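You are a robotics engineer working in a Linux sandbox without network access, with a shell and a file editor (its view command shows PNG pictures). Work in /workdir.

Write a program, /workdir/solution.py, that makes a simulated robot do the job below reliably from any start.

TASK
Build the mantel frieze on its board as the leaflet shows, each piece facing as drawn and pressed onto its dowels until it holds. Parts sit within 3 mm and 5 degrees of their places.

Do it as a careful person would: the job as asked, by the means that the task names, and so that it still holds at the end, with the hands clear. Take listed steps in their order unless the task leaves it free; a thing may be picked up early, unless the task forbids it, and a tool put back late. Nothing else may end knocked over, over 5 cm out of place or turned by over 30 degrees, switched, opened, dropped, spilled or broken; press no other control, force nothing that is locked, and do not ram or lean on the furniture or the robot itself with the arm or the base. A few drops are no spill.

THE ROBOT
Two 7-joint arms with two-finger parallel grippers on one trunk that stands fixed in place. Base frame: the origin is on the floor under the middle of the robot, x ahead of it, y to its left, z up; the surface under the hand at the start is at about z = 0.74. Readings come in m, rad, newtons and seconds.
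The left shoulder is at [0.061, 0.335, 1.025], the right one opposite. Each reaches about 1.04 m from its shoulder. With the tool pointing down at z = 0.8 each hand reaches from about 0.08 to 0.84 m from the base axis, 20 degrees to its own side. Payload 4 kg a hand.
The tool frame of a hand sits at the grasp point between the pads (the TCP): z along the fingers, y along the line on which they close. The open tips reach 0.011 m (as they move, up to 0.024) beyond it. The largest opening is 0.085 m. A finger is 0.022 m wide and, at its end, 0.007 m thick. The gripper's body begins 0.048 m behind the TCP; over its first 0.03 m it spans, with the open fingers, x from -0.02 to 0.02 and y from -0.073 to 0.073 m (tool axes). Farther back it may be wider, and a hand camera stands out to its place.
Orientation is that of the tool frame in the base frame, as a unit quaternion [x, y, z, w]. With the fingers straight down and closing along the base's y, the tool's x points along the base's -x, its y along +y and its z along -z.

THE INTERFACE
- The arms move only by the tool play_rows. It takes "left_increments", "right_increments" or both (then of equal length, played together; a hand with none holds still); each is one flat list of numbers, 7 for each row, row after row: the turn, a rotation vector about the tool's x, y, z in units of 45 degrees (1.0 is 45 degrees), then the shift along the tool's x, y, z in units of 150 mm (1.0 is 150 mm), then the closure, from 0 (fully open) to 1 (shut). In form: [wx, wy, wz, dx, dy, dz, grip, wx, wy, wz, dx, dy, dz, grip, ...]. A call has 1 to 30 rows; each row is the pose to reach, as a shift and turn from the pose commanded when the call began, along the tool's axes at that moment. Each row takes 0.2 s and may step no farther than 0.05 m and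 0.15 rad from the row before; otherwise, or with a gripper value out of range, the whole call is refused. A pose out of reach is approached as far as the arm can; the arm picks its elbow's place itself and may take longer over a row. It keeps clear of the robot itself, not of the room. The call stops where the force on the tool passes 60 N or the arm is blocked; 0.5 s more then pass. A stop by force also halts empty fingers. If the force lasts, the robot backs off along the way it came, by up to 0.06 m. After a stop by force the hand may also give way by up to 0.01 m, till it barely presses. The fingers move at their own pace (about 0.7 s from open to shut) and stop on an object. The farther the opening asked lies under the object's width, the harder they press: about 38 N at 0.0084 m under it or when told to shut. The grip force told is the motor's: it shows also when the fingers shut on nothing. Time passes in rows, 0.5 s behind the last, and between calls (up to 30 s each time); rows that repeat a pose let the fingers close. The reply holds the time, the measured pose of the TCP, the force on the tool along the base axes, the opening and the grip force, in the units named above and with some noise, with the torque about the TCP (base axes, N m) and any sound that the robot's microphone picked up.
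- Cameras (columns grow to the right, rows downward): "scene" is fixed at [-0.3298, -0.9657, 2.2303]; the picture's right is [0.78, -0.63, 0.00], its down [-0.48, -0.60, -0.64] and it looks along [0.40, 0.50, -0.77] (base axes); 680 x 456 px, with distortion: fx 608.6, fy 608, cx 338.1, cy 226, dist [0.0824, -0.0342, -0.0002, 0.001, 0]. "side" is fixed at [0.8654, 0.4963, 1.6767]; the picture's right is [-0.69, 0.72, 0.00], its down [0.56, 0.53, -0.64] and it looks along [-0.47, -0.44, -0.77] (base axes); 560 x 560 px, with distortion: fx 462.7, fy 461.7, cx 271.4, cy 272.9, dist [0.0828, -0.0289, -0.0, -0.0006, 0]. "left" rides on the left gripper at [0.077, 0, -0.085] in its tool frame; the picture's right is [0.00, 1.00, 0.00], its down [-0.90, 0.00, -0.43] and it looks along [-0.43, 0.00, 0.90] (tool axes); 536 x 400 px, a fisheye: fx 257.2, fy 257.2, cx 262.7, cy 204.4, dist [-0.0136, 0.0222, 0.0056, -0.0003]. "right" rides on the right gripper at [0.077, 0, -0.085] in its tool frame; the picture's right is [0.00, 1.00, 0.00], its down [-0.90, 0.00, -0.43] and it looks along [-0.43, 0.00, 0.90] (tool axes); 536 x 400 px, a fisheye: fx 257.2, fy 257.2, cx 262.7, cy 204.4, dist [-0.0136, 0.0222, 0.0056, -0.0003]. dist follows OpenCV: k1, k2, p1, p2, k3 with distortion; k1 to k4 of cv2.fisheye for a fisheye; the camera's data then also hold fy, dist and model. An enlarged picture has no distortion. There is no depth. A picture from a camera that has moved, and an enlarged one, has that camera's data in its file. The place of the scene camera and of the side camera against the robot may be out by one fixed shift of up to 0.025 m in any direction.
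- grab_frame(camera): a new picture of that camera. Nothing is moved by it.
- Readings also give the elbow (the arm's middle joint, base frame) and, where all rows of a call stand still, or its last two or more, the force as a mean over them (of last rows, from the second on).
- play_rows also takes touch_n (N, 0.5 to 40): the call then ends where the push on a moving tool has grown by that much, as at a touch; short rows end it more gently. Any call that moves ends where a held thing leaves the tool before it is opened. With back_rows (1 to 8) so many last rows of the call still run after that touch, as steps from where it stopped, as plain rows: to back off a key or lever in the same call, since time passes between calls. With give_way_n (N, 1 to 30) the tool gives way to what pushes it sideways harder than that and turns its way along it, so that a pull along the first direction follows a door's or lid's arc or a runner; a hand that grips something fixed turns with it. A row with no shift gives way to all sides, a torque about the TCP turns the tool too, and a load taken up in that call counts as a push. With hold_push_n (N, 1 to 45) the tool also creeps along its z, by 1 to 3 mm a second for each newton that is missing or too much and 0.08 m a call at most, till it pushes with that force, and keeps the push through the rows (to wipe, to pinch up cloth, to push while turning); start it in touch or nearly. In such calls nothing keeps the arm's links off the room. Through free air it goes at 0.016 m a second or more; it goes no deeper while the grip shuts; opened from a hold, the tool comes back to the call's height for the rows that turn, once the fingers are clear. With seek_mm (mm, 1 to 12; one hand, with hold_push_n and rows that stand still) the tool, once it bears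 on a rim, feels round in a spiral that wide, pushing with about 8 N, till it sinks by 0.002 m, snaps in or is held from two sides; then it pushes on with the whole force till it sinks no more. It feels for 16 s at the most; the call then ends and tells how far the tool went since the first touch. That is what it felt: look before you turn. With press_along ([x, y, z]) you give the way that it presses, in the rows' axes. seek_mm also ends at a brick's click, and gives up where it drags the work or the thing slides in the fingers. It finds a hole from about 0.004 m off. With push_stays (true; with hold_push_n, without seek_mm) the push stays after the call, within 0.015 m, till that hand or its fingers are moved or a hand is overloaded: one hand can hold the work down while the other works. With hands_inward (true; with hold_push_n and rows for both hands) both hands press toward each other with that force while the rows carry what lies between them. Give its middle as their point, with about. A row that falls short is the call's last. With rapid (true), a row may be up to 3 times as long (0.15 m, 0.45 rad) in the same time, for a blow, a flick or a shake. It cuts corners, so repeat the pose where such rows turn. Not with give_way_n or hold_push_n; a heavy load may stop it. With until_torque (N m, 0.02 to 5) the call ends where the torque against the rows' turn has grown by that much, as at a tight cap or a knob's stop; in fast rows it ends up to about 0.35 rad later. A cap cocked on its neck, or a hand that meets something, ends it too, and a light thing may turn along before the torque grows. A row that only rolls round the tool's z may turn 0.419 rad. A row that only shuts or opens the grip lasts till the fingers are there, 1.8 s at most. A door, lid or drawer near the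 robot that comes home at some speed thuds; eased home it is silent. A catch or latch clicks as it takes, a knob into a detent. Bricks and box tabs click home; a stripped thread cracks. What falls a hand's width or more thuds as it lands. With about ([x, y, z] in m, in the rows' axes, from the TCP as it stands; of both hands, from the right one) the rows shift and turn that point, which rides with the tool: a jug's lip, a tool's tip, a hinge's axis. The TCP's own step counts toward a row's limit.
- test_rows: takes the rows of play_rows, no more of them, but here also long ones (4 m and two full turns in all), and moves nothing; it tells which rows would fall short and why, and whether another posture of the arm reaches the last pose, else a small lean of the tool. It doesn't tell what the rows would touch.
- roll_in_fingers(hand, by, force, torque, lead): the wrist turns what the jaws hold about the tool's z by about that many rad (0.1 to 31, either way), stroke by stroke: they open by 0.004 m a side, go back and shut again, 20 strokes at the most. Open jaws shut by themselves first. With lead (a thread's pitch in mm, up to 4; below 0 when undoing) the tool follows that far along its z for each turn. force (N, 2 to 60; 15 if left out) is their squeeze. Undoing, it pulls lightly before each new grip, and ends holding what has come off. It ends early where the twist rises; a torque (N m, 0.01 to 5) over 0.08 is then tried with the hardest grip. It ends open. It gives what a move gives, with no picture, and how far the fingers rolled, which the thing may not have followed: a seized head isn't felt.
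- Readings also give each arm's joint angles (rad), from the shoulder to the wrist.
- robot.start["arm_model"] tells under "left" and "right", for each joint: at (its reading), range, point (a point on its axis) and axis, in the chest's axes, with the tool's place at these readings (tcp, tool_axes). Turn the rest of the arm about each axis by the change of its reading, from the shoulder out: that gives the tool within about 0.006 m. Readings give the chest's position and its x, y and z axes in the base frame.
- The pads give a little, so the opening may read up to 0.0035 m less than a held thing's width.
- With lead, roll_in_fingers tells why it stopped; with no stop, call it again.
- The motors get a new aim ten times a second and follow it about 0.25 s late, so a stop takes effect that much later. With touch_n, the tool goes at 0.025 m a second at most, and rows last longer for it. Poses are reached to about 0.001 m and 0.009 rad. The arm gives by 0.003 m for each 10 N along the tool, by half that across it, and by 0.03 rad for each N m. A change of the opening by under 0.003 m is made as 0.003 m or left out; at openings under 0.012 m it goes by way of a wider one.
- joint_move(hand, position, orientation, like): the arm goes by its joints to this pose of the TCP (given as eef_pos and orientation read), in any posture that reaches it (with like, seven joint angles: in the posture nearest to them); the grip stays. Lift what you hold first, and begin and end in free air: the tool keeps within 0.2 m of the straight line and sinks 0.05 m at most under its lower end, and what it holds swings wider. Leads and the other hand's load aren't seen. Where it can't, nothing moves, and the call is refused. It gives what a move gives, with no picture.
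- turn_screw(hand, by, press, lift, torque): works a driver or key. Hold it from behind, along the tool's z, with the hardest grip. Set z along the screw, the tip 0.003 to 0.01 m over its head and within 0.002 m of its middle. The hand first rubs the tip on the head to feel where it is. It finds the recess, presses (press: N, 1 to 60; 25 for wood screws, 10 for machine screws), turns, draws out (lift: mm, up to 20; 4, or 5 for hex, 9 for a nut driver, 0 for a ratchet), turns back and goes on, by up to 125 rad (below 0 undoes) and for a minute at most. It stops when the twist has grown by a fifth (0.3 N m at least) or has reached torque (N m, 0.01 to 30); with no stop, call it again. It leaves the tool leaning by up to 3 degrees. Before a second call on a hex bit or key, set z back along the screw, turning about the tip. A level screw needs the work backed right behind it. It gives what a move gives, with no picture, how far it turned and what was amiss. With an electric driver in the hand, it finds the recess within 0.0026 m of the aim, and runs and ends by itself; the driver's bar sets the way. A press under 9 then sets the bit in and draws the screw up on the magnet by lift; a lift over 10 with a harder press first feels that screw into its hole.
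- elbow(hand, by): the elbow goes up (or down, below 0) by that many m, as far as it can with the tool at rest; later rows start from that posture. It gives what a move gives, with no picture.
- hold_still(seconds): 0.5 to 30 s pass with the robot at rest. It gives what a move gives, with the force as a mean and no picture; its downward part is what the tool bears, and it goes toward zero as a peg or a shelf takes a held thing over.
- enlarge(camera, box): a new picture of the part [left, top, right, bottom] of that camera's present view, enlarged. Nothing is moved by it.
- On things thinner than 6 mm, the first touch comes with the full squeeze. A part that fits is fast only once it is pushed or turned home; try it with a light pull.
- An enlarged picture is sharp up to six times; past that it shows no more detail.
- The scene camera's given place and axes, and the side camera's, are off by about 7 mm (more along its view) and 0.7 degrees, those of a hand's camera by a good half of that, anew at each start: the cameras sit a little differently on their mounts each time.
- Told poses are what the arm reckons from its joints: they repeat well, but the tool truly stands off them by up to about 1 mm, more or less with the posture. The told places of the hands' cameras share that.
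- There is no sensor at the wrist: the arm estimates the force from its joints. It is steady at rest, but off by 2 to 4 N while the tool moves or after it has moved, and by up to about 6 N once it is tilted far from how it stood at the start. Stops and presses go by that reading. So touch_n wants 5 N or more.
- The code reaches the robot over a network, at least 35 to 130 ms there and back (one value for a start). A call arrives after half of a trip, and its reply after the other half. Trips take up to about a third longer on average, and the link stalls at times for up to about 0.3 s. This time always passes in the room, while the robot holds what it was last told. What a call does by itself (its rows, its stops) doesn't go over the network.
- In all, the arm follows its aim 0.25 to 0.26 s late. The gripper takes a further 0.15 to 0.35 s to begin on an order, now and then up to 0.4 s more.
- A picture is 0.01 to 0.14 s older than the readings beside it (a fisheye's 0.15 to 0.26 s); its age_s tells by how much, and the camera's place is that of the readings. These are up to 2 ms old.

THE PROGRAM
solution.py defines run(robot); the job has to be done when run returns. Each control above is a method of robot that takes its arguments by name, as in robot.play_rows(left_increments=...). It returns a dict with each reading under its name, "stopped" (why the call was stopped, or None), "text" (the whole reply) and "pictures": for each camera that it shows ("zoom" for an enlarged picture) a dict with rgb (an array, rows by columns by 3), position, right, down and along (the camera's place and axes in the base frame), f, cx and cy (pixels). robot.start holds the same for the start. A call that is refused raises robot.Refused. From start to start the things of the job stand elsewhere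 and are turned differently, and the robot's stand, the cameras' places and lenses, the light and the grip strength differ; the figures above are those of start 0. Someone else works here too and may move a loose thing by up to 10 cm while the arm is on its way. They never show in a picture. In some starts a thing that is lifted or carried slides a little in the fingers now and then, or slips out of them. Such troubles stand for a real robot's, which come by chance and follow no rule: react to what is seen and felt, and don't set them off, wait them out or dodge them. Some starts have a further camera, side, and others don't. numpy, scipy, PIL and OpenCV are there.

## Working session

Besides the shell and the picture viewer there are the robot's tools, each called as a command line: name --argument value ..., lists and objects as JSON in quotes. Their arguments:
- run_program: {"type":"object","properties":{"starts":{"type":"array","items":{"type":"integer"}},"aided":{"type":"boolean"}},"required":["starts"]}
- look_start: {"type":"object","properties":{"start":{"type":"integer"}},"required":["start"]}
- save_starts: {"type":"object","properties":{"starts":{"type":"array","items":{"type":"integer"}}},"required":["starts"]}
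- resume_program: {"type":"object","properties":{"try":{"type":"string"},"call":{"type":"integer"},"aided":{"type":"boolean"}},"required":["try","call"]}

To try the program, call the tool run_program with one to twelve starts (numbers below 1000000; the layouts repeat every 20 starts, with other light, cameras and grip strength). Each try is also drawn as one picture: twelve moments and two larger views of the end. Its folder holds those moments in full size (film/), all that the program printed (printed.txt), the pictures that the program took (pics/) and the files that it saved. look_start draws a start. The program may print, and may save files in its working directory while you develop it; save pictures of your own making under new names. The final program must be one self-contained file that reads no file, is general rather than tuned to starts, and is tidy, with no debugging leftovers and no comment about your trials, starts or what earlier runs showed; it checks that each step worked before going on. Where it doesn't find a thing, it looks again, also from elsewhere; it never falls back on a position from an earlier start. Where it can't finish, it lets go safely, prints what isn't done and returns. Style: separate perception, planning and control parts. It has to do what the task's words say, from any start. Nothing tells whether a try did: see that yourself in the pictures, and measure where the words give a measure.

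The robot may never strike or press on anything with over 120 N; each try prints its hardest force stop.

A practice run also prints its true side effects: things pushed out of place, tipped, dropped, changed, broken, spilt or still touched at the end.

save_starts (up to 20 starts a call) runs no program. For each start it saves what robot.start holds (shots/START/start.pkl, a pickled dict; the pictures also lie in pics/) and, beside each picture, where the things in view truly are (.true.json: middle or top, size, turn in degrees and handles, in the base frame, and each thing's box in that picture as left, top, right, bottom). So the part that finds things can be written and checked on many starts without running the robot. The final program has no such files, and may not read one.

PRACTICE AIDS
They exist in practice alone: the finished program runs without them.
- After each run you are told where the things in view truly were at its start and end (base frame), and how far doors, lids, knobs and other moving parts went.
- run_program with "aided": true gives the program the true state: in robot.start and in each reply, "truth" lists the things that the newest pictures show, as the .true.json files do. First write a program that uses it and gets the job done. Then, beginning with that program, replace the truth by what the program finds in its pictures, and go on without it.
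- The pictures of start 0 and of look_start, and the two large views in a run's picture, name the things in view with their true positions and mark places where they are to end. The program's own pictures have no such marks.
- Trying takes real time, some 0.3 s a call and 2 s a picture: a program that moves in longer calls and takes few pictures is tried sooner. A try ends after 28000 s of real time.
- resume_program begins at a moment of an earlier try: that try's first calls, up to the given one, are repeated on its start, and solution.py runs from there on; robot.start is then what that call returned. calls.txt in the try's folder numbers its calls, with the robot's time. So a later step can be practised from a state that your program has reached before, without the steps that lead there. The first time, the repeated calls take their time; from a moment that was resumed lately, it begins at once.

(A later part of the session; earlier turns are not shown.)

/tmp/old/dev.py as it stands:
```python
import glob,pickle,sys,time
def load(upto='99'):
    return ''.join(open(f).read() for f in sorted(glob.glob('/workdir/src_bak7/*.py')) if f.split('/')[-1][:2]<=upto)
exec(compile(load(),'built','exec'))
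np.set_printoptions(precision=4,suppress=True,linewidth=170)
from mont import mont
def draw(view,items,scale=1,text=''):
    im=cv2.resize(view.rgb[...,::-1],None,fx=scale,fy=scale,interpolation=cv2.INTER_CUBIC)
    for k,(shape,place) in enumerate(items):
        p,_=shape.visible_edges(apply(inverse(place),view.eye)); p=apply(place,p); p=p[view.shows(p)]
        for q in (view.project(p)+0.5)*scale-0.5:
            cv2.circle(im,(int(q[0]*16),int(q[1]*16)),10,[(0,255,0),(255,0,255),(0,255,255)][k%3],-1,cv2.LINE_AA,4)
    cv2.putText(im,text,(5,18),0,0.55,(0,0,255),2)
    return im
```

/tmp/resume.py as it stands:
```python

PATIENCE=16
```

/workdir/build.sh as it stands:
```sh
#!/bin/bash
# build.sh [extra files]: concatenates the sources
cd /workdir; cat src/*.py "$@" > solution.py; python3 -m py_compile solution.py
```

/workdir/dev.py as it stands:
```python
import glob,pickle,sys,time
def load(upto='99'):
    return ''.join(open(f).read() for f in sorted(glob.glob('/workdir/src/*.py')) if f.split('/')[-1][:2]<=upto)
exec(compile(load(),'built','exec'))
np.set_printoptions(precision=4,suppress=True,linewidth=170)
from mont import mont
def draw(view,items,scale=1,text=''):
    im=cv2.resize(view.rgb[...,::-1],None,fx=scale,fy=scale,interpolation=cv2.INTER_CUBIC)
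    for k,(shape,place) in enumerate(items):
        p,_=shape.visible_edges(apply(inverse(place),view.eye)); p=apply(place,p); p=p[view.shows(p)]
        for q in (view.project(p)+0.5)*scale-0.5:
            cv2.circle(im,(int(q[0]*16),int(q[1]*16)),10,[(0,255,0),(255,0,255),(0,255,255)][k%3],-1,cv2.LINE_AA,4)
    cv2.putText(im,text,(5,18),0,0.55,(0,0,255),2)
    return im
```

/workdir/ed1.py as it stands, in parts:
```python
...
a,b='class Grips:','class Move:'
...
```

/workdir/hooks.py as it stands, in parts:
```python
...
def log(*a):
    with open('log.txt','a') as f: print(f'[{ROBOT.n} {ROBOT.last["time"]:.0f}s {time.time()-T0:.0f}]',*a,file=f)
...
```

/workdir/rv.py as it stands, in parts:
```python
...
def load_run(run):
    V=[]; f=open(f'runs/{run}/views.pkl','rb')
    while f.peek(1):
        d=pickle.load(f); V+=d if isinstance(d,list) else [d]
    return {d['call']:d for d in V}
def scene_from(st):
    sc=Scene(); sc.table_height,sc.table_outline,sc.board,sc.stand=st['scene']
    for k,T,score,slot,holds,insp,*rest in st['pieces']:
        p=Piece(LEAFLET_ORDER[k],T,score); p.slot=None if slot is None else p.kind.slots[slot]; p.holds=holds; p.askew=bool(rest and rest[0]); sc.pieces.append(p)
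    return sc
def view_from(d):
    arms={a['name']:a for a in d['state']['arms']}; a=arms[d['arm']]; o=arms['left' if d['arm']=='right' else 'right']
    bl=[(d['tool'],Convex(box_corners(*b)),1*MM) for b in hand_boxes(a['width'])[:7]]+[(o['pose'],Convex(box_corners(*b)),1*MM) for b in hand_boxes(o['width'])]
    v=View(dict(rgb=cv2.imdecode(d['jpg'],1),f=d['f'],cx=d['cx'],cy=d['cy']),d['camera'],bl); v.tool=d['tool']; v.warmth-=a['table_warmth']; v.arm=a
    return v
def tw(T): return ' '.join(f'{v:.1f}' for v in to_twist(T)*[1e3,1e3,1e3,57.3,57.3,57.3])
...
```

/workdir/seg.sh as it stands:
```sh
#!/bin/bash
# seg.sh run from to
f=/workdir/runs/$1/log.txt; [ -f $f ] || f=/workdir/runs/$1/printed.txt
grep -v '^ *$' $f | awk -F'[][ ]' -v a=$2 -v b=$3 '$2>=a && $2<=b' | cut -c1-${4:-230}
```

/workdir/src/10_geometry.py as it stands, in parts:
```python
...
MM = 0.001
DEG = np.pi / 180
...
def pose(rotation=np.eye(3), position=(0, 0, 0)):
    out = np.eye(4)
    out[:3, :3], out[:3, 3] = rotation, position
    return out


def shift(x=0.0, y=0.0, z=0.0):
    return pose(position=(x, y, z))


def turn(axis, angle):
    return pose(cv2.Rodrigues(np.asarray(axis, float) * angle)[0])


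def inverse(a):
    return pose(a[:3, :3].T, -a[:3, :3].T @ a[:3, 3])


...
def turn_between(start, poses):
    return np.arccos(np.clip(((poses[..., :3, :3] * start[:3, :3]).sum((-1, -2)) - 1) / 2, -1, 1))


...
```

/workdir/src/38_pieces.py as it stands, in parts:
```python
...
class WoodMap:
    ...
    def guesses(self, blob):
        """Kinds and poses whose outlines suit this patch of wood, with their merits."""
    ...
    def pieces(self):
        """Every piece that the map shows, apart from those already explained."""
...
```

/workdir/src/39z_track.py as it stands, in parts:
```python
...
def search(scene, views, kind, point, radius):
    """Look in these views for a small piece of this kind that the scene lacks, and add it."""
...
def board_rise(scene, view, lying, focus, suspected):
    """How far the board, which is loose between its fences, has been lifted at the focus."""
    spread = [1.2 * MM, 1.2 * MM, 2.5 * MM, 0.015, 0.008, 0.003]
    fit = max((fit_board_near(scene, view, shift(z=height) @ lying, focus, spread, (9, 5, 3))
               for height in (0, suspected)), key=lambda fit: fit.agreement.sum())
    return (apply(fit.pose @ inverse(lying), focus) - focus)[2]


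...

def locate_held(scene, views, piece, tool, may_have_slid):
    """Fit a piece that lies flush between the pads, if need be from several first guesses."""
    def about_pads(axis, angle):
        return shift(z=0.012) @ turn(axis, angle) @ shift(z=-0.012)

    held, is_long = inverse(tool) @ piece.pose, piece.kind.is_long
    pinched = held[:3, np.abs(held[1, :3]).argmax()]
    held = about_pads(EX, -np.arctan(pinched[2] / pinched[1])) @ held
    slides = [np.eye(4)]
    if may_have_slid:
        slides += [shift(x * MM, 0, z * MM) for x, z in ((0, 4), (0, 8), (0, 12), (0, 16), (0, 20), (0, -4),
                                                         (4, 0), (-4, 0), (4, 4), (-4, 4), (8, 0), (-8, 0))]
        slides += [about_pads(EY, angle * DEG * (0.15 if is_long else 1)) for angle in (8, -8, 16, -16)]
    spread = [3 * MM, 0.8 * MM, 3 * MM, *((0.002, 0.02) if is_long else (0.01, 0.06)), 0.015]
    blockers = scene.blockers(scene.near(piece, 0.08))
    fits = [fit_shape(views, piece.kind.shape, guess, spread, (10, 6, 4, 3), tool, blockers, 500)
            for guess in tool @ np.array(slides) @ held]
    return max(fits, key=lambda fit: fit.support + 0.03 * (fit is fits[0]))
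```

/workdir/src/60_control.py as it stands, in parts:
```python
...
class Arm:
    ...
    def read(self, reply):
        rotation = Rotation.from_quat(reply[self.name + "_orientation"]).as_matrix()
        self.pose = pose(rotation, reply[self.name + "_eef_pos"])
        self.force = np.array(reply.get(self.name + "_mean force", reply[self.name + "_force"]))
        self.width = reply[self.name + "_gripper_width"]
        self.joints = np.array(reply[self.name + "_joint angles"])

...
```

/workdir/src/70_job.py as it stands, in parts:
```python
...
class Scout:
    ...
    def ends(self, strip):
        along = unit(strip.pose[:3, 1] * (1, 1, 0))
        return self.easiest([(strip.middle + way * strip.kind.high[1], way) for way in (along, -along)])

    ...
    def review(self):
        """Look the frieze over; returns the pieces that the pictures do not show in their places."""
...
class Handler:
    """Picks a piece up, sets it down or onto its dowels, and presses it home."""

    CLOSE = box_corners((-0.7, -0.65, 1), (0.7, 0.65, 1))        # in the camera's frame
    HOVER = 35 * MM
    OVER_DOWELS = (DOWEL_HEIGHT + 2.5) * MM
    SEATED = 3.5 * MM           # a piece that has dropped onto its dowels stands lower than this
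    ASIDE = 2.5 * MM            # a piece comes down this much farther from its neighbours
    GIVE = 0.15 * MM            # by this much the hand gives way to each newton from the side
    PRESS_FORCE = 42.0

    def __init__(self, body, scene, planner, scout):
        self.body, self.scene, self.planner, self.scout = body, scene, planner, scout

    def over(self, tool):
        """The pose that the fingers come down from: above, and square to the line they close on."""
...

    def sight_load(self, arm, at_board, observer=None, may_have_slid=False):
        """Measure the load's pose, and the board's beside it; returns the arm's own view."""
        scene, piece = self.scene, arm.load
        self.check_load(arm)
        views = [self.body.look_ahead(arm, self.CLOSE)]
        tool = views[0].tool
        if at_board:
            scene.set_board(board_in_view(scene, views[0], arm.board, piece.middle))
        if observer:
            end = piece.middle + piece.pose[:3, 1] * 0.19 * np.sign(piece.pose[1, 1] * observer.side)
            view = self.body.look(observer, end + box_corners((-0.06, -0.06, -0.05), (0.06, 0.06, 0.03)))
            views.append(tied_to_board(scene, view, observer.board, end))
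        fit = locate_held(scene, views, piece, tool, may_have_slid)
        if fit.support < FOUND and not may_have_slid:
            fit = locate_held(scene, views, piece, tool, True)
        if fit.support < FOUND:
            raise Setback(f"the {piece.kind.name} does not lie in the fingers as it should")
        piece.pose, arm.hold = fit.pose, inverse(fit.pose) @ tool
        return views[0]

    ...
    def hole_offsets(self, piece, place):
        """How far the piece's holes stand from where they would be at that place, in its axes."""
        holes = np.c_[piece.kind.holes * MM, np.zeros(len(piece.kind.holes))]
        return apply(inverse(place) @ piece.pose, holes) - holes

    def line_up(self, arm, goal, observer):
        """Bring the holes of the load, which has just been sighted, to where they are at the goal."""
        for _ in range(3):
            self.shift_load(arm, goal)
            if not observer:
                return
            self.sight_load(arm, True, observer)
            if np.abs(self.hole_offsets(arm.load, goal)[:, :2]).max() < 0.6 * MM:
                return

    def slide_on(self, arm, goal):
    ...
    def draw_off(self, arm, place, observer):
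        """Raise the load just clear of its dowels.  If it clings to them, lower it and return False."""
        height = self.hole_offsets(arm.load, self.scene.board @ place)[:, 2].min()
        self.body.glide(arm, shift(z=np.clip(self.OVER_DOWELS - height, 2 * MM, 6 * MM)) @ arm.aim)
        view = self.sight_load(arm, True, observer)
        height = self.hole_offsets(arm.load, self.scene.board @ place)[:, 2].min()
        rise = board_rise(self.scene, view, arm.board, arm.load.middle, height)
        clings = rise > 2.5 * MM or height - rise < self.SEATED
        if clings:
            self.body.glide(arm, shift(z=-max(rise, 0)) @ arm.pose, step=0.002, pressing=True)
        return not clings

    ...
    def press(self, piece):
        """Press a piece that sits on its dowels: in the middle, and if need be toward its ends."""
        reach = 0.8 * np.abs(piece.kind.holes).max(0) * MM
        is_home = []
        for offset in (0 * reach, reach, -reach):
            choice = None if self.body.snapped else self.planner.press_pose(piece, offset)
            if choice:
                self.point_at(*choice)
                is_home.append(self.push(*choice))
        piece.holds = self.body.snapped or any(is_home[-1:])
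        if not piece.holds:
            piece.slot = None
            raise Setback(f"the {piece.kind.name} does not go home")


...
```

```bash
cd /workdir && cp -r src src_bak8 && python3 - <<'EOF'
import re
p='src/39z_track.py'; s=open(p).read()
s=s.replace('''def locate_held(scene, views, piece, tool, may_have_slid):
    """Fit a piece that lies flush between the pads, if need be from several first guesses."""
''','''def locate_held(scene, views, piece, tool, thorough):
    """Fit a piece that lies flush between the pads; a thorough search allows for its having slid far."""
''')
s=s.replace("    if may_have_slid:\n","    if thorough:\n")
s=s.replace('''    return max(fits, key=lambda fit: fit.support + 0.03 * (fit is fits[0]))
''','''    return max(fits, key=credit)
''')
s=s.replace('''        return shift(z=0.012) @ turn(axis, angle) @ shift(z=-0.012)

''','''        return shift(z=0.012) @ turn(axis, angle) @ shift(z=-0.012)

    def credit(fit):
        """A slide has to show clearly, and a tip in the fingers more so."""
        has_tipped = turn_between(piece.pose, fit.pose) > 10 * DEG
        return fit.support - 0.03 * (fit is not fits[0]) - 0.07 * has_tipped

''')
open(p,'w').write(s)
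p='src/70_job.py'; s=open(p).read()
s=s.replace('may_have_slid','thorough')
s=s.replace('''        self.sight_load(arm, True, observer)
        self.body.snapped = False
''','''        self.sight_load(arm, True, observer, thorough=not kind.is_long)
        self.body.snapped = False
''')
s=s.replace('''        self.sight_load(arm, True, observer)
        offsets = np.abs(self.hole_offsets(arm.load, self.scene.board @ place)).max(0)
        return self.body.snapped or (offsets[2] < self.SEATED and offsets[:2].max() < 4 * MM)
''','''        self.sight_load(arm, True, observer)
        offsets = np.abs(self.hole_offsets(arm.load, self.scene.board @ place)).max(0)
        return self.body.snapped or (offsets[2] < self.SEATED and offsets[:2].max() < self.ASTRAY)
''')
s=s.replace('''        height = self.hole_offsets(arm.load, self.scene.board @ place)[:, 2].min()
        rise = board_rise(self.scene, view, arm.board, arm.load.middle, height)
        clings = rise > 2.5 * MM or height - rise < self.SEATED
''','''        offsets = self.hole_offsets(arm.load, self.scene.board @ place)
        height, stray = offsets[:, 2].min(), np.abs(offsets[:, :2]).max()
        rise = board_rise(self.scene, view, arm.board, arm.load.middle, height)
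        clings = rise > 2.5 * MM or (abs(height - rise) < self.SEATED and stray < self.ASTRAY)
''')
s=s.replace('''    ASIDE = 2.5 * MM ''','''    ASTRAY = 4 * MM             # holes that are this far off cannot be on their dowels
    ASIDE = 2.5 * MM ''')
s=s.replace('''        """Press a piece that sits on its dowels: in the middle, and if need be toward its ends."""
''','''        """Press a piece that sits on its dowels: in the middle, and if need be toward its ends.
        It holds once it is heard to snap in, or else is both felt and seen to be home."""
''')
s=s.replace('''        piece.holds = self.body.snapped or any(is_home[-1:])
''','''        piece.holds = self.body.snapped or (any(is_home[-1:]) and piece not in self.scout.review())
''')
open(p,'w').write(s)
EOF
diff -r src_bak8 src; grep -n "def turn_between" -A8 src/10_geometry.py; awk 'length>110' src/*.py; cat src/60_control.py; ./seg.sh 054_start160 620 700 220
```

```text
diff -r src_bak8/39z_track.py src/39z_track.py
112,113c112,113
< def locate_held(scene, views, piece, tool, may_have_slid):
<     """Fit a piece that lies flush between the pads, if need be from several first guesses."""
---
> def locate_held(scene, views, piece, tool, thorough):
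>     """Fit a piece that lies flush between the pads; a thorough search allows for its having slid far."""
116a117,121
>     def credit(fit):
>         """A slide has to show clearly, and a tip in the fingers more so."""
>         has_tipped = turn_between(piece.pose, fit.pose) > 10 * DEG
>         return fit.support - 0.03 * (fit is not fits[0]) - 0.07 * has_tipped
> 
121c126
<     if may_have_slid:
---
>     if thorough:
129c134
<     return max(fits, key=lambda fit: fit.support + 0.03 * (fit is fits[0]))
---
>     return max(fits, key=credit)
diff -r src_bak8/70_job.py src/70_job.py
272a273
>     ASTRAY = 4 * MM             # holes that are this far off cannot be on their dowels
335c336
<     def sight_load(self, arm, at_board, observer=None, may_have_slid=False):
---
>     def sight_load(self, arm, at_board, observer=None, thorough=False):
347,348c348,349
<         fit = locate_held(scene, views, piece, tool, may_have_slid)
<         if fit.support < FOUND and not may_have_slid:
---
>         fit = locate_held(scene, views, piece, tool, thorough)
>         if fit.support < FOUND and not thorough:
367c368
<         self.sight_load(arm, False, may_have_slid=True)
---
>         self.sight_load(arm, False, thorough=True)
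381c382
<         self.sight_load(giver, False, may_have_slid=True)
---
>         self.sight_load(giver, False, thorough=True)
457c458
<         self.sight_load(arm, True, observer, may_have_slid=True)
---
>         self.sight_load(arm, True, observer, thorough=True)
462c463
<         self.sight_load(arm, True, observer)
---
>         self.sight_load(arm, True, observer, thorough=not kind.is_long)
483c484
<         return self.body.snapped or (offsets[2] < self.SEATED and offsets[:2].max() < 4 * MM)
---
>         return self.body.snapped or (offsets[2] < self.SEATED and offsets[:2].max() < self.ASTRAY)
490c491,492
<         height = self.hole_offsets(arm.load, self.scene.board @ place)[:, 2].min()
---
>         offsets = self.hole_offsets(arm.load, self.scene.board @ place)
>         height, stray = offsets[:, 2].min(), np.abs(offsets[:, :2]).max()
492c494
<         clings = rise > 2.5 * MM or height - rise < self.SEATED
---
>         clings = rise > 2.5 * MM or (abs(height - rise) < self.SEATED and stray < self.ASTRAY)
546c548,549
<         """Press a piece that sits on its dowels: in the middle, and if need be toward its ends."""
---
>         """Press a piece that sits on its dowels: in the middle, and if need be toward its ends.
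>         It holds once it is heard to snap in, or else is both felt and seen to be home."""
554c557
<         piece.holds = self.body.snapped or any(is_home[-1:])
---
>         piece.holds = self.body.snapped or (any(is_home[-1:]) and piece not in self.scout.review())
58:def turn_between(start, poses):
59-    return np.arccos(np.clip(((poses[..., :3, :3] * start[:3, :3]).sum((-1, -2)) - 1) / 2, -1, 1))
60-
61-
62-def tipped_onto(down):
63-    """The least turn that makes this direction point down."""
64-    down = unit(np.asarray(down, float))
65-    axis = np.cross(down, -EZ)
66-    return turn(unit(axis) if np.linalg.norm(axis) > 1e-6 else EY, np.arccos(-down[2]))
# ======================================================================================
# Control, part 1: the arms, through the robot's calls
# ======================================================================================

class Setback(Exception):
    """A step did not work out; the job goes on from a fresh look."""


class GiveUp(Exception):
    """The job cannot be finished."""


TROUBLES = (Setback, ValueError, IndexError, cv2.error)     # a picture may also defeat the arithmetic


class Arm:
    """One arm: its readings, the pose it was last told to take, its camera and its load."""

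    def __init__(self, name, start):
        self.name = name
        self.side = 1 if name == "left" else -1
        self.read(start)
        self.aim = self.pose
        self.opening = MAX_OPENING
        self.load, self.hold = None, None       # the piece in the fingers; the tool's pose in its frame
        self.load_width = 0.0
        self.lens = start["pictures"][name]
        self.told_mount = inverse(self.pose) @ told_camera_pose(self.lens)
        self.mount = self.told_mount
        self.table_warmth = 0.0
        self.board = None                       # the board's pose as this arm reckons it
        self.reach = Reach(start["arm_model"][name], start)
        self.home = hand_pose((0.35, 0.62 * self.side, 1.0), np.pi)

    def read(self, reply):
        rotation = Rotation.from_quat(reply[self.name + "_orientation"]).as_matrix()
        self.pose = pose(rotation, reply[self.name + "_eef_pos"])
        self.force = np.array(reply.get(self.name + "_mean force", reply[self.name + "_force"]))
        self.width = reply[self.name + "_gripper_width"]
        self.joints = np.array(reply[self.name + "_joint angles"])

    def rows(self, poses):
        """These poses, and the present opening, in the form that play_rows takes."""
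        back, closure = inverse(self.aim), float(np.clip(1 - self.opening / MAX_OPENING, 0, 1))
        twists = [to_twist(back @ p) for p in poses]
        return [float(v) for t in twists for v in (*t[3:] / (np.pi / 4), *t[:3] / 0.15, closure)]

    def lens_box(self, points):
        """The part of the fisheye picture that holds these points."""
        x, y, z = apply(inverse(self.pose @ self.mount), points).T
        radius = np.hypot(x, y) + 1e-9
        angle = np.arctan2(radius, z)
        bent = angle * np.polyval([*self.lens["dist"][::-1], 1], angle ** 2) * self.lens["f"] / radius
        pixels = np.c_[x * bent + self.lens["cx"], y * bent + self.lens["cy"]]
        size = np.array(self.lens["rgb"].shape[1::-1])
        low = np.clip(pixels.min(0), 0, size - 40)
        return [int(v) for v in (*low, *np.clip(pixels.max(0), low + 39, size - 1))]

    def blockers(self, tool, margin, count=None):
        return [(tool, Convex(box_corners(*box)), margin) for box in hand_boxes(self.width)[:count]]


class Body:
    """Both arms.  A path is a list of tool poses in the base frame, one for each row."""

    def __init__(self, robot):
        self.robot = robot
        self.arms = [Arm(name, robot.start) for name in ("left", "right")]
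        self.snapped = False        # a piece has been heard to snap home

    def other(self, arm):
        return self.arms[1 - self.arms.index(arm)]

    def _call(self, control, **arguments):
        try:
            reply = getattr(self.robot, control)(**arguments)
        except self.robot.Refused as refusal:
            raise Setback(f"the robot refused a call: {refusal}")
        self.snapped |= "snap" in str(reply.get("heard", ""))
        return reply

    def _move(self, arm, goal, pressing, control, **arguments):
        """One call that moves the arm toward the goal; False if the robot stopped it early."""
        reply = self._call(control, **arguments)
        for each in self.arms:
            each.read(reply)
        miss = to_twist(inverse(goal) @ arm.pose)
        # Rows count from the pose that the robot commands; the reading tells a part of how that has drifted.
        share = 0 if pressing else 0.4 if np.linalg.norm(miss[:3]) < 1.5 * MM else 0.8
        arm.aim = arm.pose if reply["stopped"] else goal @ from_twist(share * miss)
        if arm.load and "left the tool" in str(reply["stopped"]):
            raise Setback(f"the {arm.load.kind.name} slipped out of the fingers")
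        return not reply["stopped"]

    def play(self, arm, path, pressing=False, **options):
        """Play the path; False if the robot stopped it early."""
        while path:
            path = straight(arm.aim, path[0], 0.048, turn_step=0.145) + path[1:]
            part, path = path[:20], path[20:]
            rows = {arm.name + "_increments": arm.rows(part)}
            if not self._move(arm, part[-1], pressing, "play_rows", **rows, **options):
                return False
        return True

    def change_posture(self, arm, joints):
        """Keep the hand's pose, with the joints as near to these angles as can be."""
        self._move(arm, arm.aim, False, "joint_move", hand=arm.name, position=arm.aim[:3, 3].tolist(),
                   orientation=Rotation.from_matrix(arm.aim[:3, :3]).as_quat().tolist(), like=list(joints))

    def glide(self, arm, goal, step=0.02, rest=2, **options):
        return self.play(arm, straight(arm.aim, goal, step) + [goal] * rest, **options)

    def set_fingers(self, arm, opening):
        arm.opening = min(opening, MAX_OPENING)
        self.play(arm, [arm.aim], pressing=True)

    def look(self, arm, points, margin=1.0 * MM):
        """An enlarged picture round these points; the view also tells where the tool was."""
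        picture = self._call("enlarge", camera=arm.name, box=arm.lens_box(points))["pictures"]["zoom"]
        tool, other = told_camera_pose(picture) @ inverse(arm.told_mount), self.other(arm)
        tool[:3, 3] = arm.pose[:3, 3]       # the picture has the finer attitude, the arm the truer position
        hands = arm.blockers(tool, margin, 7) + other.blockers(other.pose, margin)
        view = View(picture, tool @ arm.mount, hands)
        view.tool = tool
        view.warmth -= arm.table_warmth
        return view

    def look_ahead(self, arm, field, margin=1.0 * MM):
        """A picture of a field that is given in the camera's own frame."""
        return self.look(arm, apply(arm.pose @ arm.mount, field), margin)


[620 1166s 972]   release 
[622 1168s 973] == checkpoint tall block
[624 1173s 977] refresh [0, 0, 0, 0, 0, 2, 1] tall0(0.711,-0.378,60) 0.12
[624 1173s 978] MOVE tall block right w48 tilt 0/0 to [ 0.61  -0.231  0.758] slot q [0.169 0.984 0.227]
[627 1181s 983] track True 0.93 0.3 0.3 0.7 -0.0 0.0 -0.0
[631 1188s 986]   picked w48.0 [ 1.1 -0.2 -0.8]
[633 1192s 991]   held 0.59 slide -2.3 -0.1 -0.7 -0.0 -17.5 -0.1 | at -8.2 -0.6 51.8 0.2 17.4 0.0 |  B 0.3 -0.7 -0.1 -0.0 0.1 -0.1
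[636 1196s 995]   held 0.58 slide -0.1 -0.1 0.3 0.1 1.2 -0.0 | at 2.5 -0.1 9.4 0.0 -1.1 0.1 |  B 0.5 -0.7 0.3 -0.0 0.0 -0.2
[639 1200s 999]   slide   788.2:0,1,7
[640 1200s 1000]   held 0.38 slide 0.2 -0.0 0.1 0.0 1.9 0.1 | at 2.6 -0.4 2.1 0.2 -1.4 0.2 |  B 0.1 -0.5 0.3 -0.0 0.0 -0.2
[640 1200s 1000]   held 0.43 slide 0.7 -0.1 15.6 0.1 -0.3 -0.0 | at 6.2 -0.3 -12.4 0.2 0.8 0.3 | 
[642 1201s 1003]   held 0.42 slide 2.4 0.3 -2.2 -0.1 -0.0 0.1 | at 6.8 -0.9 -4.5 -0.0 0.7 0.1 |  B -0.7 -0.5 0.6 -0.0 0.0 -0.2
[642 1201s 1004]   board rise 1.2
[643 1203s 1005]   release  792.6:1,-1,1
[657 1223s 1017]   push False right tilt 0 z0 817.3  816.0:0,1,4 815.9:-2,-0,12 815.8:-4,-0,20 815.7:-5,-1,26 815.6:-6,-1,33 815.5:-8,-1,41 815.5:-7,-2,44
[668 1239s 1029]   push False right tilt 0 z0 817.3  816.1:3,0,4 816.0:-1,-0,12 816.0:-3,-2,20 815.9:-4,-1,28 815.8:-7,-2,36 815.7:-6,-2,41 815.7:-5,-1,42 815.6:-5,-1,45
[678 1254s 1042]   push False right tilt 0 z0 817.2  816.1:1,-0,3 816.0:1,-1,11 815.9:-2,-2,19 815.8:-5,-2,26 815.8:-6,-2,33 815.6:-5,-2,40 815.6:-5,-1,43
[678 1254s 1042] == checkpoint tall block
[680 1258s 1046] refresh [0, 0, 0, 0, 0, 1, 1] tall1(0.403,-0.448,130) 0.12
[680 1258s 1048] MOVE tall block left w48 tilt 30/60 to [0.486 0.312 0.74 ] stage q [-0.855  0.293 -0.093]
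[685 1275s 1060] track True 0.91 0.8 0.0 0.1 0.1 0.0 0.0
[689 1282s 1065]   picked w48.0 [ 0.2 -0.6 -1.3]
[694 1299s 1084]   held 0.96 slide 0.1 -0.2 -0.2 -0.1 -0.0 0.4 | at -125.4 182.1 15.0 -0.6 0.2 -60.6 | 
[696 1302s 1088]   release 
[698 1305s 1090] == checkpoint tall block
[700 1308s 1094] refresh [0, 0, 0, 0, 0, 1, 1] tall0(0.487,0.312,-60) 0.11
[700 1308s 1094] MOVE tall block left w48 tilt 0/0 to [0.611 0.129 0.759] slot q [0.518 0.649 0.469]
```

```bash
cd /workdir && cat mk.sh && python3 - <<'EOF'
import pickle
st=pickle.load(open('runs/054_start160/state678.pkl','rb'))
P=st['pieces']
for i,p in enumerate(P):
    if p[0]==5: print(i,p[1][:3,3].round(3),p[3:])
EOF
ls runs/054_start160 | head -50
```

```text
#!/bin/bash
# mk.sh [run call] : development build; OPT="DROPS=0.5;STOP=4" sets options
cd /workdir
if [ -n "$1" ]; then echo "RESUME=('$1',$2)" > /tmp/resume.py; else echo > /tmp/resume.py; fi
echo "$OPT" >> /tmp/resume.py
./build.sh hooks.py /tmp/resume.py
1 [ 0.413 -0.461  0.747] (None, False, False, False)
15 [0.611 0.009 0.759] (1, True, True, False)
16 [ 0.61  -0.111  0.759] (2, True, True, False)
17 [ 0.61  -0.231  0.759] (3, True, True, False)
calls.txt
film
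film.png
log.txt
pics
printed.txt
solution.py
start.pkl
state1024.pkl
state1055.pkl
state1086.pkl
state109.pkl
state1117.pkl
state1148.pkl
state1177.pkl
state137.pkl
state168.pkl
state199.pkl
state227.pkl
state258.pkl
state319.pkl
state349.pkl
state380.pkl
state412.pkl
state443.pkl
state492.pkl
state509.pkl
state53.pkl
state546.pkl
state562.pkl
state591.pkl
state607.pkl
state622.pkl
state678.pkl
state698.pkl
state726.pkl
state758.pkl
state787.pkl
state818.pkl
state82.pkl
state846.pkl
state874.pkl
state904.pkl
state935.pkl
state966.pkl
state996.pkl
views.pkl
```

```bash
cd /workdir && python3 - <<'EOF'
import pickle,shutil
shutil.copy('runs/054_start160/state678.pkl','/tmp/state678.orig.pkl')
st=pickle.load(open('runs/054_start160/state678.pkl','rb'))
p=list(st['pieces'][17]); p[4]=False; st['pieces'][17]=tuple(p)
pickle.dump(st,open('runs/054_start160/state678.pkl','wb'))
EOF
OPT="PATIENCE=8" ./mk.sh 054_start160 678; head -30 rv.py; cat > t74.py <<'EOF'
from rv import *
run='054_start160'; R=load_run(run)
for c in (633,636):
    d=R[c]; v=view_from(d); sc=scene_from(d['state']); i=[x for x in d['load'] if x is not None][0]; p=sc.pieces[i]
    t=time.time(); b=locate_held(sc,[v],p,v.tool,True); t=time.time()-t
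    print(c,f'{b.support:.2f}',tw(inverse(v.tool)@b.pose@inverse(p.pose)@v.tool),t)
EOF
python3 t74.py
```

```text
from dev import *
def load_run(run):
    V=[]; f=open(f'runs/{run}/views.pkl','rb')
    while f.peek(1):
        d=pickle.load(f); V+=d if isinstance(d,list) else [d]
    return {d['call']:d for d in V}
def scene_from(st):
    sc=Scene(); sc.table_height,sc.table_outline,sc.board,sc.stand=st['scene']
    for k,T,score,slot,holds,insp,*rest in st['pieces']:
        p=Piece(LEAFLET_ORDER[k],T,score); p.slot=None if slot is None else p.kind.slots[slot]; p.holds=holds; p.askew=bool(rest and rest[0]); sc.pieces.append(p)
    return sc
def view_from(d):
    arms={a['name']:a for a in d['state']['arms']}; a=arms[d['arm']]; o=arms['left' if d['arm']=='right' else 'right']
    bl=[(d['tool'],Convex(box_corners(*b)),1*MM) for b in hand_boxes(a['width'])[:7]]+[(o['pose'],Convex(box_corners(*b)),1*MM) for b in hand_boxes(o['width'])]
    v=View(dict(rgb=cv2.imdecode(d['jpg'],1),f=d['f'],cx=d['cx'],cy=d['cy']),d['camera'],bl); v.tool=d['tool']; v.warmth-=a['table_warmth']; v.arm=a
    return v
def tw(T): return ' '.join(f'{v:.1f}' for v in to_twist(T)*[1e3,1e3,1e3,57.3,57.3,57.3])
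if __name__=='__main__':
    R=load_run(sys.argv[1]); ims=[]
    for c in eval(sys.argv[2]):
        d=R[c]; v=view_from(d); sc=scene_from(d['state'])
        ims.append(draw(v,[(p.kind.shape,p.pose) for p in sc.pieces] if len(sys.argv)>3 else [],text=str(c)))
    mont(ims,'v/a.png',min(3,len(ims)),1 if len(ims)<7 else 0.8)
633 0.54 -0.2 -0.0 -0.2 0.1 0.5 -0.2 0.16393518447875977
636 0.58 -0.1 -0.1 0.3 0.1 1.2 -0.0 0.15894484519958496
```

resume_program --try "054_start160" --call 678

```text
start 160: the program ran to its end; ended at 1990 s after 336 calls; force stops 0; side effects: none; picture: runs/055_start160/film.png
truly, at the start (base frame, m): grooved block middle [0.431, 0.452, 0.748], turned 136.0 degrees; grooved block middle [0.504, 0.3, 0.748], turned -140.0 degrees; grooved block middle [0.604, 0.337, 0.748], turned 129.0 degrees; grooved block middle [0.641, 0.247, 0.748], turned 71.0 degrees; round rosette middle [0.4, 0.275, 0.747], turned -64.0 degrees; round rosette middle [0.327, 0.229, 0.747], turned 8.0 degrees; round rosette middle [0.354, 0.353, 0.747], turned -95.0 degrees; dark flat band middle [0.314, -0.102, 0.751], turned -86.0 degrees; toothed strip middle [0.403, -0.549, 0.748], turned -167.0 degrees; toothed strip middle [0.606, -0.428, 0.748], turned 157.0 degrees; toothed strip middle [0.514, -0.381, 0.748], turned 69.0 degrees; toothed strip middle [0.509, -0.468, 0.748], turned 102.0 degrees; rounded moulding middle [0.364, -0.044, 0.753], turned -89.0 degrees; tall block middle [0.71, -0.381, 0.747], turned 68.0 degrees; tall block middle [0.415, -0.344, 0.747], turned 162.0 degrees; tall block middle [0.403, -0.448, 0.747], turned -140.0 degrees
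truly, at the end (base frame, m): grooved block middle [0.552, -0.231, 0.767], turned -90.0 degrees; grooved block middle [0.551, 0.009, 0.767], turned -90.0 degrees; grooved block middle [0.551, 0.129, 0.767], turned -90.0 degrees; grooved block middle [0.552, -0.111, 0.767], turned -90.0 degrees; round rosette middle [0.551, 0.069, 0.765], turned -62.0 degrees; round rosette middle [0.552, -0.171, 0.765], turned -21.0 degrees; round rosette middle [0.551, -0.051, 0.765], turned -127.0 degrees; dark flat band middle [0.509, -0.051, 0.769], turned -90.0 degrees; toothed strip middle [0.49, -0.231, 0.766], turned -90.0 degrees; toothed strip middle [0.49, -0.111, 0.766], turned -89.0 degrees; toothed strip middle [0.489, 0.129, 0.766], turned -90.0 degrees; toothed strip middle [0.49, 0.009, 0.766], turned -90.0 degrees; rounded moulding middle [0.595, -0.05, 0.771], turned -90.0 degrees; tall block middle [0.624, -0.244, 0.775], turned 91.0 degrees; tall block middle [0.611, 0.01, 0.775], turned -90.0 degrees; tall block middle [0.61, 0.13, 0.775], turned -90.0 degrees
1022s END 17 hold; [(789, 'cornice met something on its way down to dowels'), (820, 'cornice met something on its way down to dowels'), (852, 'cornice met something on its way down to dowels'), (884, 'cornice met something on its way down to dowels'), (915, 'cornice met something on its way down to dowels'), (945, 'cornice met something on its way down to dowels'), (973, 'cornice met something on its way down to dowels'), (1005, 'cornice met something on its way down to dowels'), (1005, 'GIVEUP', 'cornice met something on its way down to dowels')] slides [] stuck [757]
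```

```bash
cd /workdir; ./seg.sh 055_start160 678 760 200 | head -70
```

```text
[688 1271s 578]   push False right tilt 0 z0 817.3  816.0:3,-1,3 816.0:-0,-2,12 815.9:-2,-2,18 815.8:-5,-3,26 815.7:-5,-3,33 815.6:-7,-3,41 815.3:-6,-4,44
[698 1286s 585]   push False right tilt 0 z0 817.3  816.2:3,-1,4 816.1:0,-1,12 816.0:-2,-2,21 815.9:-3,-2,27 815.8:-5,-2,35 815.7:-7,-2,42 815.7:-5,-2,44
[708 1300s 592]   push False right tilt 0 z0 817.2  816.2:1,-0,3 816.1:-2,-1,12 816.0:-5,-3,20 815.9:-7,-2,27 815.8:-7,-3,33 815.7:-8,-2,40 815.4:-8,-3,44
[717 1323s 601]   review True groo -0.06 0.84 1.87 0.1 0.2 -0.1 0.5 0.3 0.0
[717 1323s 601]   review True groo 0.18 0.76 0.90 -0.0 0.0 0.2 0.0 0.1 -0.1
[717 1323s 601]   review True groo 0.06 0.82 2.17 0.1 -0.1 -0.2 -0.2 0.1 -0.0
[717 1323s 601]   review True groo -0.18 0.82 0.90 -0.1 -0.1 0.2 -0.4 0.2 0.1
[717 1323s 602]   review True rose 0.0 0.77 2.03 0.0 0.0 0.4 0.0 -0.1 0.2
[717 1323s 602]   review True rose 0.12 0.82 1.41 0.0 -0.1 0.3 -0.2 -0.0 -0.1
[717 1323s 602]   review True rose -0.12 0.84 1.36 0.0 0.0 0.4 -0.0 0.1 -0.6
[717 1323s 602]   review True dark 0.0 0.71 3.65 0.2 -0.1 0.4 -0.1 -0.5 0.0
[717 1323s 602]   review True toot 0.18 0.67 0.56 0.5 -0.1 0.3 -0.5 -1.9 -0.1
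[717 1323s 602]   review True toot 0.06 0.79 1.16 0.3 0.2 0.2 0.2 -0.9 0.0
[717 1323s 602]   review True toot -0.06 0.78 0.74 0.4 -0.1 0.3 -0.3 -1.2 0.6
[717 1323s 602]   review True toot -0.18 0.70 0.47 1.1 -0.1 0.4 0.3 -3.6 0.3
[717 1323s 602]   review True roun 0.0 0.74 1.18 -0.6 0.1 0.3 0.1 1.2 0.1
[717 1323s 602]   review True tall 0.06 0.89 0.40 -0.0 -0.1 -0.2 -0.0 0.1 0.1
[717 1323s 602]   review True tall -0.06 0.94 0.40 -0.1 0.0 -0.4 -0.1 0.4 0.1
[717 1323s 602]   review True tall -0.18 0.49 0.20 -0.4 -0.2 -0.1 1.5 0.8 1.9
[717 1323s 602] == checkpoint tall block
[721 1335s 606] refresh [0, 0, 0, 0, 0, 1, 1] tall1(0.403,-0.448,130) 0.12
[721 1335s 609] MOVE tall block left w48 tilt 30/60 to [0.486 0.312 0.74 ] stage q [-0.585  0.288  0.265]
[726 1352s 613] track True 0.89 0.8 -0.2 0.2 -0.0 0.0 0.0
[730 1359s 615]   picked w48.0 [ 2.3 -0.5 -0.7]
[735 1376s 624]   held 0.95 slide 0.5 -0.2 0.3 -0.0 0.2 0.1 | at -125.9 182.6 15.9 -0.1 0.3 -60.1 |  B 0.4 0.7 -0.5 -0.0 0.1 0.1 B 0.7 -0.8 -1.8 -0.0 0.1 0.0 B 0.6 -0.0 -2.0 0.0 0.2 0.1
[737 1380s 626]   release 
[739 1382s 627] == checkpoint tall block
[741 1386s 629] refresh [0, 0, 0, 0, 0, 1, 1] tall0(0.487,0.311,-60) 0.11
[741 1386s 629] MOVE tall block left w48 tilt 0/0 to [0.611 0.129 0.759] slot q [0.668 0.698 0.719]
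[744 1395s 632] track True 0.86 0.4 -0.1 0.0 -0.0 0.0 0.0
[748 1402s 634]   picked w48.0 [-0.7 -0.9 -1.7]
[750 1405s 637]   held 0.72 slide 0.2 -0.1 -0.2 0.0 -0.0 -0.1 | at 1.2 -0.5 49.2 0.3 -0.2 -0.2 |  B 0.9 0.3 0.2 0.0 0.1 0.0
[753 1409s 640]   held 0.96 slide -0.2 0.0 0.2 0.1 -0.1 -0.1 | at 2.4 0.6 10.8 -0.1 -0.3 0.1 |  B 1.0 0.1 -0.1 -0.0 0.0 -0.1
[755 1412s 641]    ! stopped in row 4 (left hand): touch None
[757 1415s 644]   slide STUCK  789.7:-4,1,13 785.5:3,-0,3
[758 1415s 645]   held 0.93 slide 0.1 0.1 -0.2 0.3 -0.8 -0.1 | at -0.2 -0.1 1.5 0.2 0.5 0.1 |  B 0.9 0.2 0.2 -0.0 0.0 -0.1
[758 1415s 645]   release 
```

```bash
cd /workdir && cp /tmp/state678.orig.pkl /tmp/state678.keep.pkl; grep -n "TALL\|tall" -A8 src/20_parts.py | head -60; ./seg.sh 054_start160 440 625 170 | grep -v "push\|release\|slide  "; python3 rv.py 055_start160 "[711,714,717]" 1
```

```text
64:def tall_block_shape():
65-    shape = Shape()
66-    outline = [(-24, 0), (24, 0), (24, 31), (21, 34), (-21, 34), (-24, 31)]
67-    shape.add_loft([ring(outline, 0, -7), ring(outline, 0, 7)])
68-    return shape
69-
70-
71-def strip_shape(top):
72-    """A long strip, from the (x, z) points of its upper side in order of rising x."""
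--
153:TALL = Kind("tall block", tall_block_shape(),
154-            boxes=[((-7, -24, 0), (7, 24, 31)), ((-7, -22, 0), (7, 22, 34))],
155-            downs=[-EZ, EX, EZ, EY], pinches={1: 0, 0: 0.3, 2: 0.3}, crown=(0, 0, 34),
156-            holes=[(0, -14), (0, 14)], dowel=THIN_DOWEL, row=51.6, columns=COLUMNS, turns=2, away=1)
157-CORNICE = Kind("cornice", strip_shape(CORNICE_TOP),
158-               boxes=[((-15, -215, 0), (15, 215, 38)), ((-3, -215, 0), (15, 215, 46)),
159-                      ((8, -215, 0), (15, 215, 52))],
160-               downs=[-EZ, EX, -EX, (-14, 0, 26)], pinches={0: 0, 2: 3}, crown=(13, 0, 52),
161-               holes=[(0, -120), (0, 120)], dowel=THICK_DOWEL, row=74.2, columns=(0,), away=1)
--
163:LEAFLET_ORDER = (GROOVED, ROSETTE, BAND, TOOTHED, MOULDING, TALL, CORNICE)
164-DOWELS = np.array([(*(slot[:2, 3] / MM + hole), kind.dowel)
165-                   for kind in LEAFLET_ORDER for slot in kind.slots for hole in kind.holes])
166-
167-
168-def board_outline():
169-    shape, corners = Shape(), ring(rectangle(*BOARD_HALF), 2, 0)
170-    for a, b in zip(corners, np.roll(corners, -1, 0)):
171-        shape.add_edge(a, b, EZ, unit(np.cross(b - a, EZ)), spacing=2.5 * MM)
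[442 844s 709]    ! None snap
[443 845s 710] == checkpoint rounded moulding
[445 849s 715] refresh [0, 0, 0, 0, 1, 4, 1] roun0(0.365,-0.044,1) 0.48
[449 864s 721] profile roun0(0.365,-0.044,1) 0.48 share 1.00
[449 864s 721] MOVE rounded moulding left w16 tilt 0/0 to [ 0.594 -0.051  0.759] slot q [-0.688  0.283  0.126]
[454 879s 726] track True 0.88 -0.2 -1.9 -0.6 0.0 -0.1 -0.0
[458 886s 729]   picked w16.1 [-1.   0.3 -1.4]
[462 894s 740]   held 0.92 slide 1.5 -0.1 0.1 0.1 0.1 0.1 | at 1.5 3.1 32.7 0.3 0.1 0.2 |  B -0.3 -0.6 -0.2 -0.0 0.0 -0.1 B -0.1 -0.6 0.0 -0.1 -0.0 -0.1
[466 898s 745]   held 0.88 slide -0.0 -0.0 -0.4 0.0 0.0 0.1 | at 3.0 0.5 10.0 0.0 -0.2 0.1 |  B -0.4 -0.6 -0.1 -0.0 -0.0 -0.1 B 0.1 -0.7 0.1 -0.1 0.0 -0.1
[469 900s 749]   held 0.81 slide 0.3 0.0 0.2 0.0 0.0 0.0 | at 0.1 -0.2 10.3 0.2 0.5 -0.2 |  B -0.6 -0.5 -0.3 -0.0 -0.0 -0.1 B -0.4 -0.6 -0.3 0.0 -0.0 -0.2
[472 902s 752]   held 0.81 slide -0.3 -0.0 0.1 0.1 -0.2 0.1 | at 0.3 -0.3 11.0 -0.0 -0.2 -0.2 |  B -0.4 -0.5 -0.2 -0.0 -0.0 -0.1 B -0.3 -0.6 -0.2 0.0 -0.0 -0.2
[475 904s 757]   held 0.82 slide 0.1 0.0 -0.0 0.1 -0.0 0.1 | at 0.4 -0.3 10.6 0.0 -0.2 0.2 |  B -0.4 -0.4 -0.2 -0.0 -0.0 -0.1 B -0.3 -0.6 -0.2 -0.0 -0.0 -0.1
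[479 908s 763]   held 0.87 slide -0.6 -0.1 -0.2 -0.1 0.1 0.1 | at -0.2 0.0 1.1 0.1 0.1 0.0 |  B -0.5 -0.4 -0.2 -0.0 -0.0 -0.2 B -0.3 -0.6 -0.2 -0.0 -0.0 -0.1
[491 928s 770]    ! None snap
[492 929s 771] == checkpoint tall block
[496 940s 775] refresh [0, 0, 0, 0, 0, 4, 1] tall1(0.415,-0.344,72) 0.12
[496 940s 781] MOVE tall block right w48 tilt 30/60 to [ 0.501 -0.348  0.74 ] stage q [-0.777  0.346 -0.59 ]
[498 948s 787] track True 0.91 -0.6 0.3 -0.1 0.1 0.1 0.0
[502 954s 790]   picked w48.0 [ 3.6 -0.4 -0.7]
[505 960s 794]   held 0.96 slide 0.2 -0.0 -0.7 0.1 0.3 -0.2 | at -108.1 -117.6 17.6 0.5 -0.0 -89.8 | 
[509 966s 797] == checkpoint tall block
[511 970s 799] refresh [0, 0, 0, 0, 0, 4, 1] tall0(0.501,-0.346,-90) 0.12
[511 970s 805] MOVE tall block right w48 tilt 0/0 to [0.611 0.008 0.757] slot q [-0.775  0.702 -0.801]
[513 974s 807] track True 0.85 0.3 0.3 0.8 0.0 -0.1 0.0
[517 981s 810]   picked w48.0 [ 2.8  0.7 -1.2]
[520 986s 818]   held 0.96 slide 0.4 -0.2 -0.1 -0.2 -0.0 0.3 | at 2.1 -1.3 38.1 0.1 -0.1 -0.5 |  B 0.2 -0.2 -0.1 0.0 0.1 -0.1
[523 990s 821]   held 0.89 slide 0.1 -0.0 0.0 0.1 0.4 0.2 | at 2.1 -0.1 10.7 0.0 0.3 -0.1 |  B 0.3 -0.5 0.1 0.0 0.1 -0.1
[528 999s 828]   slide STUCK  791.9:-1,-2,11 791.9:1,-0,11 791.8:-0,-2,10
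[529 999s 829]   held 0.80 slide 0.1 -0.0 -0.1 0.1 0.1 0.1 | at -0.1 0.2 6.4 -0.3 -0.1 0.1 |  B 0.3 -0.4 0.0 0.0 0.1 -0.1
[531 1000s 831]   held 0.87 slide -0.0 -0.0 0.0 -0.0 0.1 -0.0 | at -0.1 0.2 10.2 -0.2 -0.1 0.1 |  B 0.5 -0.4 -0.1 0.0 0.1 -0.1
[531 1000s 832]   board rise -0.4
[535 1004s 837]   held 0.76 slide -0.1 0.0 -0.0 0.1 0.8 -0.0 | at -0.3 -0.3 1.2 0.1 0.9 0.1 |  B 0.3 -0.6 0.1 0.0 0.1 -0.1
[545 1019s 844]    ! None snap
[546 1020s 845] == checkpoint tall block
[548 1025s 848] refresh [0, 0, 0, 0, 0, 3, 1] tall1(0.593,-0.343,-107) 0.12
[548 1025s 855] MOVE tall block right w48 tilt 50/40 to [ 0.561 -0.408  0.74 ] stage q [-0.396  1.105 -0.942]
[551 1036s 860] track True 0.99 -0.9 -0.2 0.3 0.0 0.0 -0.0
[555 1042s 862]   picked w48.0 [ 3.   0.5 -1.1]
[558 1050s 868]   held 1.00 slide -0.8 -0.1 0.6 -0.1 0.3 0.1 | at -48.9 -176.6 15.6 0.0 -0.1 -89.7 | 
[562 1056s 871] == checkpoint tall block
[564 1060s 874] refresh [0, 0, 0, 0, 0, 3, 1] tall0(0.561,-0.408,90) 0.11
[564 1060s 878] MOVE tall block right w48 tilt 0/0 to [ 0.611 -0.111  0.759] slot q [0.22  0.642 0.271]
[567 1070s 883] track True 0.83 -0.3 0.2 0.6 0.0 0.0 -0.0
[571 1076s 885]   picked w48.0 [ 3.1  0.9 -0.6]
[574 1082s 893]   held 0.95 slide -0.5 -0.0 -0.0 0.2 0.1 -0.0 | at 3.1 -0.5 49.1 -0.1 0.1 0.2 |  B 0.1 -0.5 -0.1 -0.0 0.1 -0.1
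[577 1086s 897]   held 0.89 slide 0.4 -0.0 -0.2 0.0 0.6 0.0 | at 1.7 0.0 10.5 -0.1 0.2 -0.1 |  B 0.3 -0.7 0.2 0.0 0.2 -0.1
[581 1090s 901]   held 0.76 slide -0.1 0.0 -0.1 -0.1 0.2 -0.1 | at -0.4 0.2 1.0 0.1 0.6 0.5 |  B 0.0 -0.7 -0.1 0.0 0.1 -0.1
[590 1102s 908]    ! None snap
[591 1104s 909] == checkpoint tall block
[594 1109s 913] refresh [0, 0, 0, 0, 0, 2, 1] tall1(0.710,-0.381,-22) 0.12
[594 1109s 927] MOVE tall block right w48 tilt 0/0 to [ 0.735 -0.363  0.747] stage q [-0.44   1.117 -0.698]
[596 1120s 934] track True 0.97 -0.6 0.2 0.0 0.0 -0.1 -0.0
[600 1127s 938]   picked w48.0 [ 2.8 -0.1 -0.6]
[603 1132s 945]   held 0.93 slide 0.3 -0.1 0.4 0.1 0.0 -0.1 | at 124.7 -131.6 23.0 47.0 -80.8 46.4 | 
[607 1139s 949] == checkpoint tall block
[609 1141s 952] refresh [0, 0, 0, 0, 0, 2, 1] tall1(0.726,-0.377,-120) 0.12
[609 1141s 957] MOVE tall block right w48 tilt 50/40 to [ 0.711 -0.378  0.74 ] stage q [-0.461  1.004 -0.616]
[611 1147s 960] track True 0.99 -0.7 -0.3 0.1 0.1 -0.0 0.0
[615 1154s 964]   picked w48.0 [2.2 1.  0.1]
[618 1162s 970]   held 1.00 slide -0.3 -0.1 0.5 -0.1 -0.6 -0.3 | at 101.3 -146.1 16.8 0.2 -0.4 60.2 | 
[622 1168s 973] == checkpoint tall block
[624 1173s 977] refresh [0, 0, 0, 0, 0, 2, 1] tall0(0.711,-0.378,60) 0.12
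[624 1173s 978] MOVE tall block right w48 tilt 0/0 to [ 0.61  -0.231  0.758] slot q [0.169 0.984 0.227]Traceback (most recent call last):
  File "/workdir/rv.py", line 21, in <module>
    d=R[c]; v=view_from(d); sc=scene_from(d['state'])
      ~^^^
KeyError: 711
```

```bash
cd /workdir && grep -n "^FOUND" src/*.py; python3 -c "
from rv import *
R=load_run('055_start160'); print(sorted(R)[:8])
"; python3 - <<'EOF'
import glob,re,collections,numpy as np
D=collections.defaultdict(list)
for f in glob.glob('/workdir/runs/05[1-4]*/log.txt')+glob.glob('/workdir/runs/04[8]*/log.txt'):
    for l in open(f):
        m=re.search(r'review (\w+) (\w+) (\S+) ([\d.]+) ([\d.]+)',l)
        if m: D[m[2]].append((float(m[4]),m[1],f.split('/')[-2],m[3]))
for k,v in D.items():
    v.sort(); print(k,len(v),[(a,b[0],c,d) for a,b,c,d in v[:4]],np.percentile([x[0] for x in v],[5,50]))
EOF
```

```text
src/39_fallen.py:5:FOUND = 0.4         # share of a shape's edges that a picture has to bear out
[710, 715, 717, 721, 726, 735, 741, 744]
groo 228 [(0.72, 'T', '048_start107', '0.18'), (0.74, 'T', '054_start162', '-0.18'), (0.76, 'T', '052_start131', '-0.18'), (0.77, 'T', '051_start117', '-0.06')] [0.78 0.83]
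rose 171 [(0.73, 'T', '052_start130', '0.0'), (0.74, 'T', '051_start124', '0.0'), (0.74, 'T', '053_start144', '0.0'), (0.75, 'T', '048_start114', '0.0')] [0.76 0.82]
dark 57 [(0.65, 'T', '051_start117', '0.0'), (0.66, 'T', '053_start144', '0.0'), (0.67, 'T', '051_start124', '0.0'), (0.68, 'T', '054_start152', '0.0')] [0.678 0.73 ]
toot 228 [(0.56, 'T', '052_start131', '-0.18'), (0.58, 'F', '048_start114', '-0.18'), (0.58, 'T', '053_start144', '-0.18'), (0.59, 'T', '048_start110', '0.18')] [0.6235 0.725 ]
roun 57 [(0.87, 'T', '053_start139', '0.0'), (0.88, 'T', '048_start104', '0.0'), (0.88, 'T', '053_start140', '0.0'), (0.88, 'T', '054_start156', '0.0')] [0.88 0.93]
tall 228 [(0.83, 'T', '048_start114', '-0.18'), (0.84, 'T', '048_start106', '-0.18'), (0.84, 'T', '048_start115', '-0.18'), (0.84, 'T', '051_start117', '-0.06')] [0.8435 0.9   ]
corn 57 [(0.79, 'T', '051_start117', '0.0'), (0.81, 'T', '052_start130', '0.0'), (0.81, 'T', '053_start142', '0.0'), (0.81, 'T', '054_start162', '0.0')] [0.81 0.84]
```

```bash
cd /workdir && python3 rv.py 055_start160 "[710,715,717]" 1; grep -n "review F" runs/048_start114/log.txt
```

```text
305:[760 1384s 1035]   review False toot -0.18 0.58 0.56 -1.4 -0.3 0.0 -2.1 4.8 -0.7
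```

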